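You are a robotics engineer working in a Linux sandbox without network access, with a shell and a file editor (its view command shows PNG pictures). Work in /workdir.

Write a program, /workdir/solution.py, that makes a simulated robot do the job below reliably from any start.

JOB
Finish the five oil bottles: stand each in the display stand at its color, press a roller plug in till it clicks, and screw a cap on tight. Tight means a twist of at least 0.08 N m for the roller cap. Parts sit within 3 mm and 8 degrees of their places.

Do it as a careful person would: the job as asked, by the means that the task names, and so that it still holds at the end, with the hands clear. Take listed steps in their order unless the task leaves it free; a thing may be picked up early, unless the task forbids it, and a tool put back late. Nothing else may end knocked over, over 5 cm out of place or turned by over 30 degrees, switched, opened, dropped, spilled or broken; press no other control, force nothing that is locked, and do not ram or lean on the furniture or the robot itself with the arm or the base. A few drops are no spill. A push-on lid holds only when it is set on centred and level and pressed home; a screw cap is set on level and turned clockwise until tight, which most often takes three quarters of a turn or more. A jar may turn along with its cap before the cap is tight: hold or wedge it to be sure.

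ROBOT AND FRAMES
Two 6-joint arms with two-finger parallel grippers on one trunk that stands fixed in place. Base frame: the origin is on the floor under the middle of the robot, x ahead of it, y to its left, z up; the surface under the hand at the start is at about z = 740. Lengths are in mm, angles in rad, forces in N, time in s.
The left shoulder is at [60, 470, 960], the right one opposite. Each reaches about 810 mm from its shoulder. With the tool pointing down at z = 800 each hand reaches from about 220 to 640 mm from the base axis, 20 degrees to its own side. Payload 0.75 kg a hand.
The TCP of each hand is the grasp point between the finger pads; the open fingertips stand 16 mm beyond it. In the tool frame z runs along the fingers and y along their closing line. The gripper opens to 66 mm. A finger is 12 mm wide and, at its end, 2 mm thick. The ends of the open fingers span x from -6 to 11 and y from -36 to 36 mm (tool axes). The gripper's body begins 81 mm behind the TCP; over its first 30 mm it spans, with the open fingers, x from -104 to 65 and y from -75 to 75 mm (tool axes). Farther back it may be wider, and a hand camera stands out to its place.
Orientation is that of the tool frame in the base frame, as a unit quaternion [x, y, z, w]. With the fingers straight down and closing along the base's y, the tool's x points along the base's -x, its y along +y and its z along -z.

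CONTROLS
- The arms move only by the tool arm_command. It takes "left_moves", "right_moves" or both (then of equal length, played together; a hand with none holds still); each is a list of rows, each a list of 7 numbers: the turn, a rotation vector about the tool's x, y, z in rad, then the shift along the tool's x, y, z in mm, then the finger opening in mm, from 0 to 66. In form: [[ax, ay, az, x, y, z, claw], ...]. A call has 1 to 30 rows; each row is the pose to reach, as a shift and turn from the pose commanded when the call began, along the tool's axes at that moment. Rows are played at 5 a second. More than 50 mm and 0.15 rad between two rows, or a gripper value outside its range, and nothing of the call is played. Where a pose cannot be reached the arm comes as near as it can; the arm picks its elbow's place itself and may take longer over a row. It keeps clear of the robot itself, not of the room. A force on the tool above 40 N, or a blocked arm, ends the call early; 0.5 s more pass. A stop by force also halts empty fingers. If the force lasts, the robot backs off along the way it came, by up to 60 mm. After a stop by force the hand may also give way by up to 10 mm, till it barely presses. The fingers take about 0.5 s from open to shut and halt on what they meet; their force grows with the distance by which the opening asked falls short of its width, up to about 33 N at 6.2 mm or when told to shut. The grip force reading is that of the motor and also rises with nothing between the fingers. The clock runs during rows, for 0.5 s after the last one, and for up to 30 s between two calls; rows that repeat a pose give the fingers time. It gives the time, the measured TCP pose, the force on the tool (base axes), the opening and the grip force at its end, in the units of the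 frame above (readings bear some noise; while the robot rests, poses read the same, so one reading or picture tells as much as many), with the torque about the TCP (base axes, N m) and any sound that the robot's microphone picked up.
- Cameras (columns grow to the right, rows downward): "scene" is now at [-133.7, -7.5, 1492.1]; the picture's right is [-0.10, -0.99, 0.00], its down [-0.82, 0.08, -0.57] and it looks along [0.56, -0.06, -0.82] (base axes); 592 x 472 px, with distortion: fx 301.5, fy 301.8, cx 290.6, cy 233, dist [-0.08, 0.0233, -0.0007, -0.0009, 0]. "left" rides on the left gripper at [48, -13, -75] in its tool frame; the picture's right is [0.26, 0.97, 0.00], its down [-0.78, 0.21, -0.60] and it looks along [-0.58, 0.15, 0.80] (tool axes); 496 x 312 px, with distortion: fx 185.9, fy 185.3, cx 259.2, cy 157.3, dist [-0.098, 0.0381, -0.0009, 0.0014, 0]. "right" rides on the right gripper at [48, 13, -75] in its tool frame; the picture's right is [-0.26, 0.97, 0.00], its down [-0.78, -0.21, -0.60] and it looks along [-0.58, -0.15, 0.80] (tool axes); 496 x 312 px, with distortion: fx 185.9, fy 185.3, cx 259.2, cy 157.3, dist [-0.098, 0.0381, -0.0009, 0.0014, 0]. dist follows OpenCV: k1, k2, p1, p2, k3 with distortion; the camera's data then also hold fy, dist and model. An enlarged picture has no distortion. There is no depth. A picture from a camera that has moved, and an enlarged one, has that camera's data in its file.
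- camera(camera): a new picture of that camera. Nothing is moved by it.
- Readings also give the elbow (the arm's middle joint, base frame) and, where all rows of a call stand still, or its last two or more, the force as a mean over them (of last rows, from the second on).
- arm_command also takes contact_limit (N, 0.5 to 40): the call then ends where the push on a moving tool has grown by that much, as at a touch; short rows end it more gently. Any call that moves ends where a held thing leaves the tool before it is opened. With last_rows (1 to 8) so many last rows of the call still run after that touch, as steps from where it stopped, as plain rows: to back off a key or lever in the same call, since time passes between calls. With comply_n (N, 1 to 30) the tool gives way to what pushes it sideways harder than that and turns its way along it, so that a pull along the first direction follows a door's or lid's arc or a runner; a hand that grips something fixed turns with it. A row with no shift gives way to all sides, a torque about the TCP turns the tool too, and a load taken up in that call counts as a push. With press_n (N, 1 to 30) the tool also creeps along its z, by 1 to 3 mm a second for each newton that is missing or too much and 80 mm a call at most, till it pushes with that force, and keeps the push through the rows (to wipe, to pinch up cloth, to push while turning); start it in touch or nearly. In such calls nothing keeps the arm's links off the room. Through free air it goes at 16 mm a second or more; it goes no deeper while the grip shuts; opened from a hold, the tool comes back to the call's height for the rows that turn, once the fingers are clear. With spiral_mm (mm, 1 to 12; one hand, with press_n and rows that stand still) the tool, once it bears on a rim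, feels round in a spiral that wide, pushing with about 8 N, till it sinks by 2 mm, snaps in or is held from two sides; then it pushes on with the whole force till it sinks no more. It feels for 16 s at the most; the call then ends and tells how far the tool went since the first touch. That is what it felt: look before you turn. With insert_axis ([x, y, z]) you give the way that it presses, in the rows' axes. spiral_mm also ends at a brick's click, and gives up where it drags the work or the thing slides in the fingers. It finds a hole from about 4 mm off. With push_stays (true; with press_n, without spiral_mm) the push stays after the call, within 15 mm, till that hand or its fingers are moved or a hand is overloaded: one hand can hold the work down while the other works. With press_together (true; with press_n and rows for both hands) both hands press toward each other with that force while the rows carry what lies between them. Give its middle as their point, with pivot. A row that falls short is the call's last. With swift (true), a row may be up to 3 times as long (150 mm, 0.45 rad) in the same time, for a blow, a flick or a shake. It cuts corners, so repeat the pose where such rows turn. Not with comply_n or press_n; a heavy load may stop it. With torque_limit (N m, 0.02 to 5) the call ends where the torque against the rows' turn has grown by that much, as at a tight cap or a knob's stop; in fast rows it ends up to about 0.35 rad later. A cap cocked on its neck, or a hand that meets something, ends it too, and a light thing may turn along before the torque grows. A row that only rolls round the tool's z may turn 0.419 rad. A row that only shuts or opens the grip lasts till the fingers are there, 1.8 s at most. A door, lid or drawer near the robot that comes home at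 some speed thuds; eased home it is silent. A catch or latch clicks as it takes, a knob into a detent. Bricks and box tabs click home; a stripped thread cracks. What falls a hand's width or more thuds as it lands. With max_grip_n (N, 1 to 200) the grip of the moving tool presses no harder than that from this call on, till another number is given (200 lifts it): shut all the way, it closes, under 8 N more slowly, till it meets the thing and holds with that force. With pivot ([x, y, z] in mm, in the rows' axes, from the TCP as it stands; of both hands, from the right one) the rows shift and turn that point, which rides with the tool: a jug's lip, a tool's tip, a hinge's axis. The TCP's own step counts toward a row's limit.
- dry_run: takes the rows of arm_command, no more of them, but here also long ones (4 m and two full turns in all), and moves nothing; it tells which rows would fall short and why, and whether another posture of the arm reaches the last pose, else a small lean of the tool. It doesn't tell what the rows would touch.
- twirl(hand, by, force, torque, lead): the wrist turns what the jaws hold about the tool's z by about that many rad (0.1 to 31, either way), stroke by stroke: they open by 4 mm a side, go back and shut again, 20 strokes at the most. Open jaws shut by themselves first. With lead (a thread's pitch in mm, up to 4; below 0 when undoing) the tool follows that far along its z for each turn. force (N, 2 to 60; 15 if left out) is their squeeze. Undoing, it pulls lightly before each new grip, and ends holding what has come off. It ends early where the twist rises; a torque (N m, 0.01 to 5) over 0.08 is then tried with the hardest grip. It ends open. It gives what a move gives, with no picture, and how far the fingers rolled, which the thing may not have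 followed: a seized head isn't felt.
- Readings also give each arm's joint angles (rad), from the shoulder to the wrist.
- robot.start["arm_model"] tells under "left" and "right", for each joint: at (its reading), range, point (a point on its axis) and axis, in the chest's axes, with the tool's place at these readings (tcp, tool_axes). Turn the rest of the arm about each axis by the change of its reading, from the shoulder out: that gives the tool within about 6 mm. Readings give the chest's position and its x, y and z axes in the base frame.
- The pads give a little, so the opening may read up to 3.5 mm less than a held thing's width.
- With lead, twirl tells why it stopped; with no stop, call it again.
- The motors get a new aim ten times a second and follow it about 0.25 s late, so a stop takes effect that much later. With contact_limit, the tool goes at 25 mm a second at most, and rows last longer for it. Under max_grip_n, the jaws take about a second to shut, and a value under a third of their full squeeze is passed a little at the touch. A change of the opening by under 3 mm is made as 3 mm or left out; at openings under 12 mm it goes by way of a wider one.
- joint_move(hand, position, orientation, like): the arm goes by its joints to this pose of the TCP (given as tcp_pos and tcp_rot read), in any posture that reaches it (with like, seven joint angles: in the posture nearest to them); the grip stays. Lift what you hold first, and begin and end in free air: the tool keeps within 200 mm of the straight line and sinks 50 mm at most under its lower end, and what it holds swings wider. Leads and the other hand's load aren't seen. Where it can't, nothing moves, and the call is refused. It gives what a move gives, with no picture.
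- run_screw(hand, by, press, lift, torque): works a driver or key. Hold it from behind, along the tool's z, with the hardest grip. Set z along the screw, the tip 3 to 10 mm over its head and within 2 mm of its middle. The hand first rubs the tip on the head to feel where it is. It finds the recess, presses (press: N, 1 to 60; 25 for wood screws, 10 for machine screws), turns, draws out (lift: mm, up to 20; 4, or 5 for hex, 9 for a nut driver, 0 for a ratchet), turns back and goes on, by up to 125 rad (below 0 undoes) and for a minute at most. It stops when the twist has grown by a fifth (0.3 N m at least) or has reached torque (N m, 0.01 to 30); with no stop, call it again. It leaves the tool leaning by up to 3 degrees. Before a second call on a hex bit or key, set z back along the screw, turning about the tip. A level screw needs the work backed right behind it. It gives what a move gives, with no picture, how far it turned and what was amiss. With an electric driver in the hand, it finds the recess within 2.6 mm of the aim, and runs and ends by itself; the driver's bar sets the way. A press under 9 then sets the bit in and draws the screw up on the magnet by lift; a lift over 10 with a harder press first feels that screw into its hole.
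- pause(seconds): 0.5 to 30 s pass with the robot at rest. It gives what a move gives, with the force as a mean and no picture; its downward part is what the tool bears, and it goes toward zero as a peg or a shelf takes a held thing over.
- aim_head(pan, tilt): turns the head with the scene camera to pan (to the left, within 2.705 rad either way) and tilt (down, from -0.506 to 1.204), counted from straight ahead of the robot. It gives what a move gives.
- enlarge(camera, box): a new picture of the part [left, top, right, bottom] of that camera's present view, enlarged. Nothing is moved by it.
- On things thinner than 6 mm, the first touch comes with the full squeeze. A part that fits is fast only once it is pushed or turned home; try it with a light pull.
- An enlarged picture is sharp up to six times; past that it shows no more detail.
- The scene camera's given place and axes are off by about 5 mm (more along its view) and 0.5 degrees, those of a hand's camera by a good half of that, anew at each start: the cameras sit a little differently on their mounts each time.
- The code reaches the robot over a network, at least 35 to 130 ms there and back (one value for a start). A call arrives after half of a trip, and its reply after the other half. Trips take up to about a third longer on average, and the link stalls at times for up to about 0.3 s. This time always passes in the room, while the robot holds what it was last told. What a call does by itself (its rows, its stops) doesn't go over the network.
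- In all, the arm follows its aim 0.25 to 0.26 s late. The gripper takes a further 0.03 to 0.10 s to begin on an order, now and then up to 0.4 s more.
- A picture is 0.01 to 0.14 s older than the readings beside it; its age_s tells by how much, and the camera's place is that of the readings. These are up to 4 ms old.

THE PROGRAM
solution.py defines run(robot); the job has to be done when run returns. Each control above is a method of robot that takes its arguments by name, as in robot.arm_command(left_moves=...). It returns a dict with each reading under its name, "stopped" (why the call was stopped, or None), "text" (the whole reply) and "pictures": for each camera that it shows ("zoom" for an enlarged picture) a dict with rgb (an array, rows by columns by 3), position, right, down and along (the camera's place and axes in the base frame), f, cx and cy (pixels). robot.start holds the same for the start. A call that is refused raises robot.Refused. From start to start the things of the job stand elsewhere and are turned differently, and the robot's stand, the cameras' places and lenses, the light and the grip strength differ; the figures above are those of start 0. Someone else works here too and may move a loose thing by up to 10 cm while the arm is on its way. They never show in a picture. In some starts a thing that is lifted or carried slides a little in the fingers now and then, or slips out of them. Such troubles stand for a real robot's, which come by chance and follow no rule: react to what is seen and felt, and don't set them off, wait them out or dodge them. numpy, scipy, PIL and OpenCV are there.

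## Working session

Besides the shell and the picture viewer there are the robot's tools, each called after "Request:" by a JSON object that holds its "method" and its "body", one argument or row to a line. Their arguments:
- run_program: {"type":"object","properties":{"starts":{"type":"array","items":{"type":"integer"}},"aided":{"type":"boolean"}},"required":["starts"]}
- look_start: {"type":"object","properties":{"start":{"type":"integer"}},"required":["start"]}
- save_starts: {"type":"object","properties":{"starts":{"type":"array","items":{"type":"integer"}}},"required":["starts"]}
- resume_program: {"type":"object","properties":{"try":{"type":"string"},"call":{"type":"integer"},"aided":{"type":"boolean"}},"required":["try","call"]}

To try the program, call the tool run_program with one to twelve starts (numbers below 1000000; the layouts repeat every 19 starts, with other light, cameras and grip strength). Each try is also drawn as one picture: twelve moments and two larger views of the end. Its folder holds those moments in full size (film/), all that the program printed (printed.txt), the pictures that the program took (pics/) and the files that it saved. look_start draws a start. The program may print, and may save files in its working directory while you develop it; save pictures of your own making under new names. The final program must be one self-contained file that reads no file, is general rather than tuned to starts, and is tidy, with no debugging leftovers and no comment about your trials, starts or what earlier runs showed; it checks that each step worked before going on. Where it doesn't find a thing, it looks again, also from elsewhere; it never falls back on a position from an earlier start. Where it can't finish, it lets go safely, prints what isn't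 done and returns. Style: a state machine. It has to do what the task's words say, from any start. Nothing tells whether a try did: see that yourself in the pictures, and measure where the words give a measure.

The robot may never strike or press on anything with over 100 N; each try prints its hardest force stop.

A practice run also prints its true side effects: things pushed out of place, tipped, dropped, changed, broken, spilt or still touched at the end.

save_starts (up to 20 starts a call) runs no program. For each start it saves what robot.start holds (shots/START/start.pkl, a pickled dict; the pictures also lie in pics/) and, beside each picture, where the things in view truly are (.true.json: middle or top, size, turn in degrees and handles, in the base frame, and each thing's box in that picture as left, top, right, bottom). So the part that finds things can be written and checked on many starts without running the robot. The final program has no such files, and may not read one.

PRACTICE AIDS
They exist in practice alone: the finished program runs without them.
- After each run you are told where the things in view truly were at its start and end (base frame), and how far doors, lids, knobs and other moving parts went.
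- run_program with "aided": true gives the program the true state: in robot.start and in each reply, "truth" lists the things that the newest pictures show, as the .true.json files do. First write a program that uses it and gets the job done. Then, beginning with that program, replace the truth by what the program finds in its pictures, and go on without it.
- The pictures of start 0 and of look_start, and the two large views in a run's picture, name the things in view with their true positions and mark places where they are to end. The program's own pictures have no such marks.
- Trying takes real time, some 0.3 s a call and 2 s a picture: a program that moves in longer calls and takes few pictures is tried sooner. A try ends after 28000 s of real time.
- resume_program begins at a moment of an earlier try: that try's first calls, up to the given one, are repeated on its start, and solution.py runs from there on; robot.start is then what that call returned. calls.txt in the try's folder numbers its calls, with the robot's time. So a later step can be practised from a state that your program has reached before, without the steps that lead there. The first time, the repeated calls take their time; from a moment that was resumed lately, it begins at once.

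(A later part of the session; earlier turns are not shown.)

View /tmp/m.png

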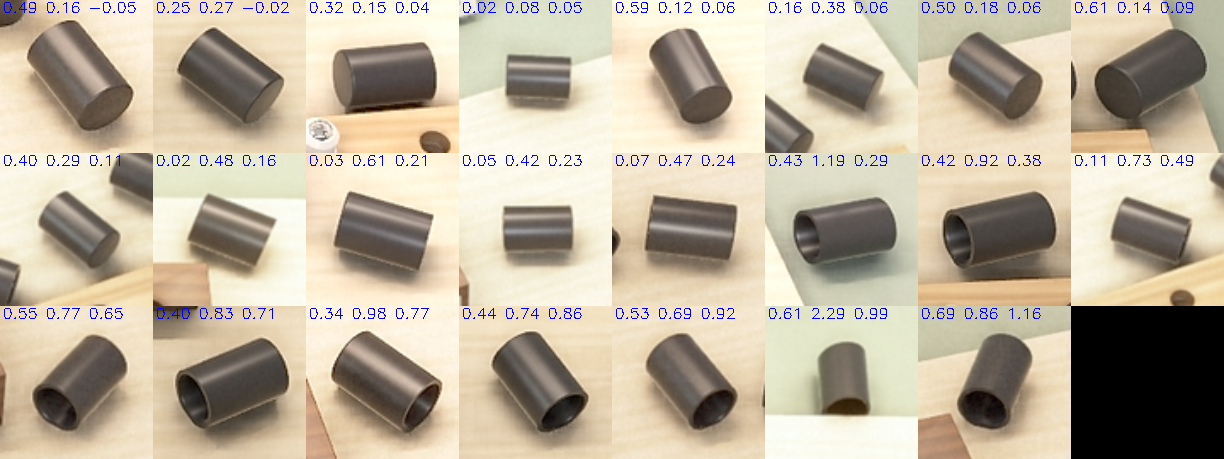

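```bash
cd /workdir && ls -la . src dev && cat src/10_base.py src/20_kin.py src/30_view.py
```

```text
.:
total 156
drwxr-xr-x  9 agent agent   4096 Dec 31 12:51 .
drwxr-xr-x 22 root  root    4096 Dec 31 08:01 ..
-rwxr-xr-x  1 agent agent    116 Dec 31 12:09 build_exp.sh
drwxr-xr-x  2 agent agent   4096 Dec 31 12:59 dev
-rw-r--r--  1 agent agent    584 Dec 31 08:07 dump.py
-rw-r--r--  1 agent agent    746 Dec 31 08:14 mont.py
drwxr-xr-x  3 agent agent   4096 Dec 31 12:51 old
drwxr-xr-x  2 agent agent   4096 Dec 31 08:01 pics
drwxr-xr-x 38 agent agent   4096 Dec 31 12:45 runs
drwxr-xr-x 21 agent agent   4096 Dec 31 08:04 shots
-rwxr-xr-x  1 agent agent    155 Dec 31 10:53 show.sh
-rw-r--r--  1 agent agent 105553 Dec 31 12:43 solution.py
drwxr-xr-x  2 agent agent   4096 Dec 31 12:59 src
drwxr-xr-x  3 agent agent   4096 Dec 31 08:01 start0

dev:
total 184
drwxr-xr-x 2 agent agent  4096 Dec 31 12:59 .
drwxr-xr-x 9 agent agent  4096 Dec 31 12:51 ..
-rw-r--r-- 1 agent agent  1211 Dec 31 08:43 a_loc.py
-rw-r--r-- 1 agent agent  1644 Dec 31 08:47 b_bundle.py
-rw-r--r-- 1 agent agent  1502 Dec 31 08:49 c_err.py
-rw-r--r-- 1 agent agent  1031 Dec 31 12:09 cal1.py
-rw-r--r-- 1 agent agent 71505 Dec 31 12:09 caldata.py
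-rw-r--r-- 1 agent agent  2037 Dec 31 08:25 e1.py
-rw-r--r-- 1 agent agent   631 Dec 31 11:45 e10.py
-rw-r--r-- 1 agent agent  1645 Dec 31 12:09 e11.py
-rw-r--r-- 1 agent agent   644 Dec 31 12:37 e12.py
-rw-r--r-- 1 agent agent   590 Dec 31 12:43 e13.py
-rw-r--r-- 1 agent agent  1927 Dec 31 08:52 e2.py
-rw-r--r-- 1 agent agent  1856 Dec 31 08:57 e3.py
-rw-r--r-- 1 agent agent   522 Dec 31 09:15 e4.py
-rw-r--r-- 1 agent agent  1483 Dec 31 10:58 e5.py
-rw-r--r-- 1 agent agent   972 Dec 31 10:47 e6.py
-rw-r--r-- 1 agent agent  1462 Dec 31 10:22 e7.py
-rw-r--r-- 1 agent agent   541 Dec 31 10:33 e8.py
-rw-r--r-- 1 agent agent  1688 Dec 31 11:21 e9.py
-rw-r--r-- 1 agent agent  2270 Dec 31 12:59 env.py
-rw-r--r-- 1 agent agent  5529 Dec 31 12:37 exp.py
-rw-r--r-- 1 agent agent  1177 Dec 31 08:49 kin0.py
-rw-r--r-- 1 agent agent  1957 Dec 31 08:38 lib0.py
-rw-r--r-- 1 agent agent   864 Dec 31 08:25 log.py
-rw-r--r-- 1 agent agent  2185 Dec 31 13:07 t_find.py
-rw-r--r-- 1 agent agent  4887 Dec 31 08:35 track0.py

src:
total 64
drwxr-xr-x 2 agent agent  4096 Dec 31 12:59 .
drwxr-xr-x 9 agent agent  4096 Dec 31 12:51 ..
-rw-r--r-- 1 agent agent  2451 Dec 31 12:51 10_base.py
-rw-r--r-- 1 agent agent  3476 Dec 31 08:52 20_kin.py
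-rw-r--r-- 1 agent agent  6583 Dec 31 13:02 30_view.py
-rw-r--r-- 1 agent agent  7213 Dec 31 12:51 40_board.py
-rw-r--r-- 1 agent agent  5054 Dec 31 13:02 45_things.py
-rw-r--r-- 1 agent agent  9418 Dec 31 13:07 47_find.py
-rw-r--r-- 1 agent agent 11561 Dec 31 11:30 50_arm.py
"""Finish five roller bottles: stand them at their colours, plug them, cap them.

Lengths are in mm, angles in rad, poses are 4 x 4 matrices in the base frame.
"""
import itertools
from collections import namedtuple

import cv2
import numpy as np
from scipy.linalg import block_diag
from scipy.spatial.transform import Rotation

UP = np.array([0.0, 0.0, 1.0])
DEG = np.pi / 180
inv = np.linalg.inv
norm = np.linalg.norm


# ---------------------------------------------------------------- geometry

def pose(rotation=None, position=None):
    out = np.eye(4)
    if rotation is not None:
        out[:3, :3] = rotation
    if position is not None:
        out[:3, 3] = position
    return out


def to_pose(twist):
    return pose(Rotation.from_rotvec(twist[:3]).as_matrix(), twist[3:6])


def to_twist(frame):
    return np.r_[Rotation.from_matrix(frame[:3, :3]).as_rotvec(), frame[:3, 3]]


def shifted(frame, shift):
    out = frame.copy()
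    out[..., :3, 3] += shift
    return out


def apply(frame, points):
    return np.asarray(points, float) @ frame[:3, :3].T + frame[:3, 3]


def unit(vector):
    return vector / np.maximum(norm(vector, axis=-1, keepdims=True), 1e-9)


def wrap(angle):
    return (angle + np.pi) % (2 * np.pi) - np.pi


def turn(axis, angle):
    """Rotation matrices about the coordinate axis 0, 1 or 2."""
    angle = np.asarray(angle, float)
    i, j = (axis + 1) % 3, (axis + 2) % 3
    out = np.zeros(angle.shape + (3, 3))
    out[..., axis, axis] = 1
    out[..., i, i] = out[..., j, j] = np.cos(angle)
    out[..., j, i] = np.sin(angle)
    out[..., i, j] = -np.sin(angle)
    return out


def about(point, rotation):
    """The motion that turns about a point."""
    return pose(rotation, point - rotation @ point)


def planar(x, y, yaw, height=0.0):
    return pose(turn(2, yaw), [x, y, height])


def grid(*axes):
    return np.stack(np.meshgrid(*axes, indexing="ij"), -1).reshape(-1, len(axes))


def stages(start, end, length, angle):
    """Evenly spaced poses after start up to end, at most so far apart."""
    twist = to_twist(inv(start) @ end)
    count = int(max(norm(twist[3:]) / length, norm(twist[:3]) / angle)) + 1
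    return [start @ to_pose(twist * (k + 1) / count) for k in range(count)]


def jacobian(function, x, steps):
    value = function(x)
    columns = [(function(x + step * axis) - value) / step for step, axis in zip(steps, np.eye(len(x)))]
    return value, np.stack(columns, -1)


# -------------------------------------------------------------- kinematics

class Kinematics:
    """Waist, shoulder, elbow and a spherical wrist."""

    UPPER_ARM = np.array([60.0, 0.0, 300.0])
    FOREARM = 300.0
    HAND = 199.5

    def __init__(self, model, chest):
        self.shoulder = np.add(chest, model["point"][1])
        self.sense = np.sign(model["axis"][0][2])
        self.low, self.high = np.delete(np.array(model["range"]), 2, 0).T

    def chain(self, q):
        """The tool's pose, and a point and the axis of each joint."""
        waist = turn(2, self.sense * q[0])
        upper = waist @ turn(1, q[1])
        fore = upper @ turn(1, q[2])
        rolled = fore @ turn(2, self.sense * q[3])
        tool = rolled @ turn(1, q[4]) @ turn(2, self.sense * q[5])
        elbow = self.shoulder + upper @ self.UPPER_ARM
        wrist = elbow + fore[:, 2] * self.FOREARM
        points = np.array([self.shoulder, self.shoulder, elbow, wrist, wrist, wrist])
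        axes = np.array([UP * self.sense, waist[:, 1], waist[:, 1],
                         fore[:, 2] * self.sense, rolled[:, 1], tool[:, 2] * self.sense])
        return pose(tool, wrist + tool[:, 2] * self.HAND), points, axes

    def forward(self, q):
        return self.chain(q)[0]

    def levers(self, q, point):
        """Joint torques in N m for each newton of a force at the point."""
        _, points, axes = self.chain(q)
        return np.cross(axes, point - points) / 1000

    def weight(self, q):
        """Joint torques in N m from the arm's own weight."""
        tool, points, axes = self.chain(q)
        links = ((1, 8.8, 0.3 * points[1] + 0.7 * points[2]), (2, 6.9, (points[2] + points[3]) / 2),
                 (5, 8.8, points[3] + 90 * tool[:3, 2]))
        return sum(-load * np.cross(axes, centre - points)[:, 2] * (np.arange(6) <= last)
                   for last, load, centre in links) / 1000

    def solve(self, frames):
        """Both wrist postures for each pose, and the reach left over."""
        wrist = frames[..., :3, 3] - self.HAND * frames[..., :3, 2] - self.shoulder
        upper, span = norm(self.UPPER_ARM), norm(wrist, axis=-1)
        bend = np.arccos(np.clip((span ** 2 - upper ** 2 - self.FOREARM ** 2) / (2 * upper * self.FOREARM), -1, 1))
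        crank = np.arctan2(self.UPPER_ARM[0], self.UPPER_ARM[2])
        waist = np.arctan2(wrist[..., 1], wrist[..., 0])
        shoulder = (np.arccos(wrist[..., 2] / span) - crank
                    - np.arctan2(self.FOREARM * np.sin(bend), upper + self.FOREARM * np.cos(bend)))
        elbow = bend + crank
        rest = np.swapaxes(turn(2, waist) @ turn(1, shoulder + elbow), -1, -2) @ frames[..., :3, :3]
        roll = np.arctan2(rest[..., 1, 2], rest[..., 0, 2])
        pitch = np.arccos(np.clip(rest[..., 2, 2], -1, 1))
        spin = np.arctan2(rest[..., 2, 1], -rest[..., 2, 0])
        postures = [np.stack([self.sense * waist, shoulder, elbow, self.sense * wrap(roll + flip),
                              sign * pitch, self.sense * wrap(spin + flip)], -1)
                    for sign, flip in ((1, 0), (-1, np.pi))]
        return np.stack(postures, -2), upper + self.FOREARM - span

    def nearest(self, frame, like):
        postures, _ = self.solve(frame)
        return postures[np.argmin(abs(postures - like).sum(1))]

    def slack(self, q):
        """How far the nearest joint is from the end of its range."""
        return np.minimum(q - self.low, self.high - q).min(-1)


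# ---------------------------------------------------------------- pictures

Fit = namedtuple("Fit", "values information matches share")


class View:
    """A picture with its lens and the camera's pose."""

    def __init__(self, picture):
        self.image = np.asarray(picture["rgb"], np.float32)
        self.size = np.array(self.image.shape[1::-1])
        self.focal = np.array([picture["f"], picture.get("fy", picture["f"])])
        self.middle = np.array([picture["cx"], picture["cy"]])
        self.dist = picture.get("dist")
        u, _, vt = np.linalg.svd(np.array([picture["right"], picture["down"], picture["along"]]).T)
        self.given = pose(u @ vt, picture["position"])
        self.pose = self.given
        self.hidden = np.zeros(self.image.shape[:2], np.uint8)

    def lens(self, local):
        depth = np.maximum(local[..., 2], 1e-3)
        x, y = local[..., 0] / depth, local[..., 1] / depth
        if self.dist is not None:
            k1, k2, p1, p2, k3 = self.dist
            r2 = np.minimum(x * x + y * y, 4.0)
            gain = 1 + r2 * (k1 + r2 * (k2 + r2 * k3))
            x, y = np.clip(x, -20, 20), np.clip(y, -20, 20)
            x, y = (x * gain + 2 * p1 * x * y + p2 * (r2 + 2 * x * x),
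                    y * gain + 2 * p2 * x * y + p1 * (r2 + 2 * y * y))
        return np.stack([x, y], -1) * self.focal + self.middle

    def project(self, points):
        return self.lens(apply(inv(self.pose), points))

    def on_plane(self, pixels, height):
        """Where the rays of these pixels meet a level plane."""
        flat = (np.asarray(pixels, float) - self.middle) / self.focal
        if self.dist is not None:
            flat = cv2.undistortPoints(flat.reshape(-1, 1, 2), np.eye(3), np.array(self.dist, float)).reshape(flat.shape)
        rays = np.concatenate([flat, np.ones(flat.shape[:-1] + (1,))], -1) @ self.pose[:3, :3].T
        return self.pose[:3, 3] + rays * (height - self.pose[2, 3]) / rays[..., 2:]

    def lookup(self, table, pixels):
        index = np.clip(np.rint(pixels), 0, self.size - 1).astype(int)
        return table[index[..., 1], index[..., 0]]

    def shows(self, pixels, border=3):
        inside = ((pixels > border) & (pixels < self.size - 1 - border)).all(-1)
        return inside & (self.lookup(self.hidden, pixels) == 0)

    def hide(self, points, margin):
        """Mark what lies behind a convex body as not to be seen."""
        local = apply(inv(self.pose), points)
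        local = local[local[:, 2] > 5]
        if len(local) > 2:
            hull = cv2.convexHull(np.clip(self.lens(local), -9000, 9000).astype(np.int32))
            cv2.fillConvexPoly(self.hidden, hull, 1)
            cv2.polylines(self.hidden, [hull], True, 1, max(1, int(2 * margin)))

    def sample(self, pixels, image=None):
        grid = np.asarray(pixels, np.float32)
        return cv2.remap(self.image if image is None else image, grid[..., 0], grid[..., 1],
                         cv2.INTER_CUBIC, borderMode=cv2.BORDER_REPLICATE)

    def scale(self, point):
        """Pixels for each mm at a point."""
        return self.focal[0] / max(apply(inv(self.pose), point)[2], 20)

    def grain(self, blur, floor=0.012):
        """Direction of the edge at each pixel as a doubled angle, fading out for faint edges."""
        smooth = np.log(cv2.GaussianBlur(self.image, (0, 0), blur) + 25)
        gx, gy = cv2.Sobel(smooth, -1, 1, 0) / 8, cv2.Sobel(smooth, -1, 0, 1) / 8
        xx, yy, xy = (gx * gx).sum(2), (gy * gy).sum(2), (gx * gy).sum(2)
        field = np.dstack([xx - yy, 2 * xy]) / (xx + yy + floor ** 2)[..., None]
        field[self.hidden > 0] = field[[0, -1]] = field[:, [0, -1]] = 0
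        return field

    def trace(self, points, tangents):
        """Pixels and picture normals of edges that are given in the camera's frame."""
        pixels = self.lens(points)
        along = unit(self.lens(points + 0.2 * tangents) - pixels)
        return pixels, np.stack([along[..., 1], -along[..., 0]], -1)

    def edges(self, pixels, normals, reach):
        """Offset along each normal to the clearest edge nearby, and its contrast."""
        steps = np.arange(-np.ceil(reach) - 1, np.ceil(reach) + 1.01, 0.5)
        grid = pixels[:, None] + steps[None, :, None] * normals[:, None]
        sideways = normals[:, None, ::-1] * [1, -1]
        profile = sum(self.sample(grid + k * sideways) for k in (-1, 0, 1)) / 3
        slope = norm(profile[:, 2:] - profile[:, :-2], axis=2)
        peak = (slope[:, 1:-1] >= slope[:, 2:]) & (slope[:, 1:-1] > slope[:, :-2])
        score = np.where(peak, slope[:, 1:-1], 0) * np.exp(-0.5 * (steps[2:-2] / reach) ** 2)
        best, rows = score.argmax(1), np.arange(len(score))
        a, b, c = slope[rows, best], slope[rows, best + 1], slope[rows, best + 2]
        return steps[best + 2] + np.clip(0.25 * (a - c) / np.minimum(a - 2 * b + c, -1e-6), -0.5, 0.5), score.max(1)



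    def match(self, outline, spread, reaches, faint=9):
        """Fit a model's edges to the picture's, searching ever less far.

        outline(x) gives, for the model's parameters x, the normals of the edge points that show and a
        function from parameters to their pixels; spread is the covariance of x about zero.
        """
        x, prior = np.zeros(len(spread)), inv(spread)
        for reach in reaches:
            normals, place = outline(x)
            if len(normals) < 12:
                return Fit(0 * x, 0 * prior, 0, 0.0)
            offsets, contrast = self.edges(place(x), normals, reach)
            found, scale = place(x) + offsets[:, None] * normals, reach / 6

            def miss(values):
                return ((place(values) - found) * normals).sum(1)

            for power in (1, 1, 2, 2):
                error, slope = jacobian(miss, x, 1e-3 * np.sqrt(np.diag(spread)))
                weight = (contrast > faint) / (1 + (error / scale) ** 2) ** power / (5 * scale ** 2)
                information = slope.T @ (slope * weight[:, None])
                x = x - np.linalg.solve(information + prior, slope.T @ (weight * error) + prior @ x)
        matches = int(((abs(miss(x)) < 0.3 * reach) & (contrast > faint)).sum())
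        return Fit(x, information, matches, matches / len(normals))


def doubled(normals):
    return np.stack([normals[..., 0] ** 2 - normals[..., 1] ** 2, 2 * normals.prod(-1)], -1)


def fill(image, pixels, value):
    """Paint the convex hull of some pixels."""
    if len(pixels) > 2:
        cv2.fillConvexPoly(image, cv2.convexHull(np.clip(16 * pixels, -1e5, 1e5).astype(np.int32)), value, shift=4)
```

```bash
cd /workdir && cat src/40_board.py src/45_things.py
```

```text
# ------------------------------------------------------ board, stand, racks

class Box:
    def __init__(self, low, high):
        self.low, self.high = np.array(low, float), np.array(high, float)

    def corners(self):
        return grid(*zip(self.low, self.high))

    def distance(self, points):
        excess = np.maximum(self.low - points, points - self.high)
        return norm(np.maximum(excess, 0), axis=-1) + np.minimum(excess.max(-1), 0)

    def screens(self, points, eye):
        """Whether the box stands between each point and the eye."""
        rays = eye - points + 1e-9
        near, far = (self.low + 0.3 - points) / rays, (self.high - 0.3 - points) / rays
        return np.maximum(np.minimum(near, far).max(-1), 0) < np.minimum(np.maximum(near, far).min(-1), 1)


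def rectangle_edges(low, high, height, step, brink):
    """Rows of place, tangent and whether a side face lies below."""
    corners = np.array([[low[0], low[1], height], [high[0], low[1], height],
                        [high[0], high[1], height], [low[0], high[1], height]])
    rows = []
    for a, b in zip(corners, np.roll(corners, -1, 0)):
        count = int(norm(b - a) / step)
        rows.extend([*(a + (b - a) * (k + 0.5) / count), *unit(b - a), brink] for k in range(count))
    return np.array(rows)


class Block(Box):
    """A wooden block with a row of five holes, in the board's frame (z = 0 on its top)."""

    def __init__(self, centre, half, top, row, pitch, radius, floor):
        super().__init__([*np.subtract(centre, half), 0], [*np.add(centre, half), top])
        self.top = top
        self.holes = np.array([[row, centre[1] + k * pitch, floor] for k in range(-2, 3)], float)
        rims = [[*([x, y, top] + radius * spoke[:, 0]), *spoke[:, 1], False]
                for x, y, _ in self.holes for spoke in turn(2, np.arange(16) * np.pi / 8)]
        self.edges = np.r_[rectangle_edges(self.low, self.high, top, 5.5, True), rims]


TABLE_TOP = 740.0
BOARD = Box((-140, -320, -9), (140, 320, 0))
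STAND = Block((45, 0), (36, 122), 28.0, 52.8, 47, 10.4, 8.0)
BOTTLE_RACK = Block((-70, 179), (21, 121), 15.5, -70, 48, 10.7, 4.0)
PLUG_RACK = Block((-85, -180), (15, 110.5), 11.5, -85, 45, 5.5, 4.0)
PATCHES = np.array([[24.0, y, STAND.top] for y in STAND.holes[:, 1]])
PATCH_HALF = np.array([8.7, 16.5, 0])
BOARD_EDGES = np.r_[rectangle_edges(BOARD.low, BOARD.high, 0, 7, True), BOTTLE_RACK.edges, PLUG_RACK.edges]
STAND_EDGES = np.concatenate([STAND.edges] + [rectangle_edges(patch - PATCH_HALF, patch + PATCH_HALF, STAND.top, 4, False)
                                              for patch in PATCHES])
WORKTOP = Box((-215, -600, -50), (215, 540, 200))
LEAFLET = Box((190, -240, -9), (420, 240, 260))
TOWEL = Box((190, -620, -9), (480, -290, 45))
WALL = Box((-900, -900, -750), (900, -635, 1500))
ROBOT_PLATE = Box((-240, -600, 700), (182, 600, 835))


class Bench:
    """The board with its racks, the landmark that every camera is measured against, and the loose stand on it."""

    def __init__(self, board):
        self.board, self.stand = board, board

    @classmethod
    def find(cls, view):
        """Search a picture for the board; None if it does not show."""
        height = TABLE_TOP - BOARD.low[2]
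        edges = np.r_[BOARD_EDGES, STAND_EDGES][::3]
        field = view.grain(1.2)

        def score(places):
            turns = np.swapaxes(turn(2, places[:, 2]), 1, 2)
            points = edges[:, :3] @ turns + np.c_[places[:, :2], 0 * places[:, 2] + height][:, None]
            pixels, normals = view.trace(apply(inv(view.pose), points), edges[:, 3:6] @ turns @ view.pose[:3, :3])
            return ((view.lookup(field, pixels) * doubled(normals)).sum(2) * (0.3 + edges[:, 6])).mean(1)

        places = grid(np.arange(240, 700, 10.0), np.arange(-350, 351, 10.0), np.arange(-24, 25, 3) * DEG)
        for size in (4, 1.3, 0.4):
            scores = np.concatenate([score(batch) for batch in np.array_split(places, len(places) // 1000 + 1)])
            best = places[np.argsort(-scores)[:12]]
            places = (best[:, None] + grid(*[np.arange(-2, 3)] * 3) * size * [1, 1, 0.2 * DEG]).reshape(-1, 3)
        return cls(planar(*best[0], height)) if scores.max() > 0.3 else None

    def blocks(self):
        return (self.stand, STAND), (self.board, BOTTLE_RACK), (self.board, PLUG_RACK)

    def holes(self):
        return apply(self.stand, STAND.holes)

    def floor(self, point):
        """Height of the board or the table under a point."""
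        over = BOARD.distance(apply(inv(self.board), point) * [1, 1, 0]) <= 0
        return self.board[2, 3] + np.where(over, 0, BOARD.low[2])

    def screens(self, points, eye):
        hidden = ROBOT_PLATE.screens(points, eye)
        for frame, block in self.blocks():
            hidden |= block.screens(apply(inv(frame), points), apply(inv(frame), eye))
        return hidden

    def moved_stand(self, values):
        return self.stand @ planar(*values[6:])

    def fit(self, view, guess, spread, slide=1.5, reaches=(7, 5, 3, 2, 2)):
        """Match the outline: six values move the camera from the guess, three more move the stand."""
        edges = np.r_[BOARD_EDGES, STAND_EDGES]
        on_stand = np.arange(len(edges))[:, None] >= len(BOARD_EDGES)

        def seen(x, points):
            back = inv(guess @ to_pose(x))
            return np.where(on_stand, apply(back @ self.moved_stand(x), points), apply(back @ self.board, points))

        def outline(x):
            camera = guess @ to_pose(x)
            points = seen(x, edges[:, :3])
            tangents = seen(x, edges[:, :3] + edges[:, 3:6]) - points
            pixels, normals = view.trace(points, tangents)
            side_shows = (points * np.cross(tangents, camera[2, :3])).sum(1) * edges[:, 6] < 0
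            keep = (points[:, 2] > 15) & view.shows(pixels) & ~side_shows
            keep &= ~self.screens(apply(camera, points), camera[:3, 3])
            return normals[keep], lambda values: view.lens(seen(values, edges[:, :3])[keep])

        return view.match(outline, block_diag(spread, np.diag([slide, slide, slide / 100]) ** 2), reaches)

    def guesses(self, view, span, pivot):
        """Camera poses, turned by up to span, under which the outline best meets the picture's edges."""
        edges = np.r_[BOARD_EDGES, STAND_EDGES][::2]
        relative, centre = inv(view.pose) @ self.board, pivot * UP
        points = apply(relative, edges[:, :3])
        pixels, normals = view.trace(points, edges[:, 3:6] @ relative[:3, :3].T)
        keep = (points[:, 2] > 15) & view.shows(pixels)
        field, wanted, local = view.grain(1.5), doubled(normals[keep]), points[keep] - centre
        steps = np.linspace(-span, span, 27)
        turns = grid(steps, steps, steps[1::2])
        matrices = Rotation.from_rotvec(turns).as_matrix()
        score = np.concatenate([(view.lookup(field, view.lens(local @ batch + centre)) * wanted).sum((1, 2))
                                for batch in np.array_split(matrices, 20)])
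        for _ in range(6):
            best = score.argmax()
            yield view.pose @ about(centre, matrices[best])
            score[norm(turns - turns[best], axis=1) < span / 3.5] = -np.inf


# ------------------------------------------------------ bottles, plugs, caps

class Shape:
    """A solid of revolution about z, which starts at its lower end."""

    def __init__(self, name, profile, rings, cuts, mark, width):
        self.name, self.mark, self.width = name, mark, width
        self.radii, self.heights = np.array(profile, float).T
        self.rings = np.array(rings, float)
        self.radius, self.length = self.radii.max(), self.heights[-1]
        levels = np.unique(np.r_[self.heights, cuts, np.arange(0, self.length, 4)])
        spokes = turn(2, np.arange(20) * np.pi / 10)[:, None, :, 0]
        self.skin = (spokes * self.girth(levels)[:, None] + levels[:, None] * UP).reshape(-1, 3)
        self.pieces = [(self.skin[:, 2] >= low) & (self.skin[:, 2] <= high)
                       for low, high in zip((0, *cuts), (*cuts, self.length))]

    def girth(self, heights):
        return np.interp(heights, self.heights, self.radii, 0, 0)

    def outline(self, eye, step):
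        """Points and tangents of the edges that show from an eye."""
        heights = np.arange(step / 2, self.length, step)
        radii, slope = self.girth(heights), (self.girth(heights + 0.01) - self.girth(heights)) / 0.01
        cosine = (radii + slope * (eye[2] - heights)) / max(norm(eye[:2]), 1e-6)
        graze = np.arctan2(eye[1], eye[0]) + np.arccos(np.clip(cosine, -1, 1)) * [[1], [-1]]
        spokes = turn(2, graze)[..., 0]
        sides = np.c_[spokes * radii[:, None] + heights[:, None] * UP, spokes * slope[:, None] + UP]
        rows = [sides[:, (abs(cosine) < 1) & (abs(slope) < 2)].reshape(-1, 6)]
        for radius, height in self.rings:
            spokes = turn(2, np.arange(0, 2 * np.pi, step / radius))
            rows.append(np.c_[spokes[..., 0] * radius + height * UP, spokes[..., 1]])
        rows = np.concatenate(rows)
        sight = rows[:, :3] + unit(eye - rows[:, :3]) * np.geomspace(0.6, self.length, 14)[:, None, None]
        covered = (norm(sight[..., :2], axis=2) < self.girth(sight[..., 2]) - 0.06).any(0)
        return rows[~covered, :3], unit(rows[~covered, 3:])


LABEL = (23.5, 50.0)
BOTTLE = Shape("bottle", [(9.3, 0), (10, 1), (10, 53), (7.3, 57), (7.3, 69)],
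               [(9.7, 0.3), (10, LABEL[0]), (10, LABEL[1]), (7.2, 69)], LABEL + (57,), mark=37, width=20)
PLUG = Shape("plug", [(4.5, 0), (5.1, 1), (5.1, 7.3), (7.3, 7.31), (7.3, 8.8), (6.8, 8.81), (6.8, 17.5),
                      (4.8, 20.3), (3.2, 22), (0.5, 23)],
             [(4.8, 0.2), (7.3, 7.3), (7.3, 8.8), (6.8, 17.5), (4.6, 20.4)], (7.3, 8.81), mark=12, width=14)
CAP = Shape("cap", [(10.6, 0), (10.6, 31), (9.8, 32)], [(10.6, 0), (10.3, 31.7)], (), mark=16, width=21.2)
SHAPES = (BOTTLE, PLUG, CAP)


class Thing:
    """A bottle, plug or cap and what is known of it."""

    def __init__(self, shape, frame):
        self.shape, self.frame = shape, frame
        self.hue = None
        self.score = 0.0

    @property
    def axis(self):
        return self.frame[:3, 2]

    @property
    def centre(self):
        return self.at(self.shape.length / 2)

    @property
    def upright(self):
        return abs(self.axis[2]) > 0.7

    def at(self, height):
        return self.frame[:3, 3] + np.multiply.outer(height, self.axis)

    def distance(self, points):
        local = apply(inv(self.frame), points)
        half = self.shape.length / 2
        excess = np.stack([norm(local[..., :2], axis=-1) - self.shape.radius, abs(local[..., 2] - half) - half], -1)
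        return norm(np.maximum(excess, 0), axis=-1) + np.minimum(excess.max(-1), 0)


def lying(shape, centre, yaw):
    """The frame of a thing on its side; its x points down."""
    rotation = turn(2, yaw) @ turn(1, np.pi / 2)
    return pose(rotation, centre - rotation[:, 2] * shape.length / 2)


def visible_edges(view, bench, shape, frame, step):
    """The edge points of a thing that show: in its own frame, as pixels, their normals, and their share."""
    eye = view.pose[:3, 3]
    points, tangents = shape.outline(apply(inv(frame), eye), step)
    relative = inv(view.pose) @ frame
    pixels, normals = view.trace(apply(relative, points), tangents @ relative[:3, :3].T)
    keep = view.shows(pixels) & ~bench.screens(apply(frame, points), eye)
    return points[keep], pixels[keep], normals[keep], keep.mean()


def refine(view, bench, shape, frame, spread, reach, faint=6):
    """Fit a thing's pose: spread is that of two turns and three shifts at its middle, in its own frame."""
    middle = pose(None, UP * shape.length / 2)

    def moved(x):
        return frame @ middle @ to_pose(np.insert(x, 2, 0)) @ inv(middle)

    def outline(x):
        points, _, normals, _ = visible_edges(view, bench, shape, moved(x), shape.radius / 10)
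        return normals, lambda values: view.project(apply(moved(values), points))

    scale = view.scale(frame[:3, 3])
    reaches = np.geomspace(max(reach * scale, 3), max(0.6 * scale, 2), 5)
    fit = view.match(outline, np.diag(np.square(spread)), reaches, faint)
    return moved(fit.values), fit
```

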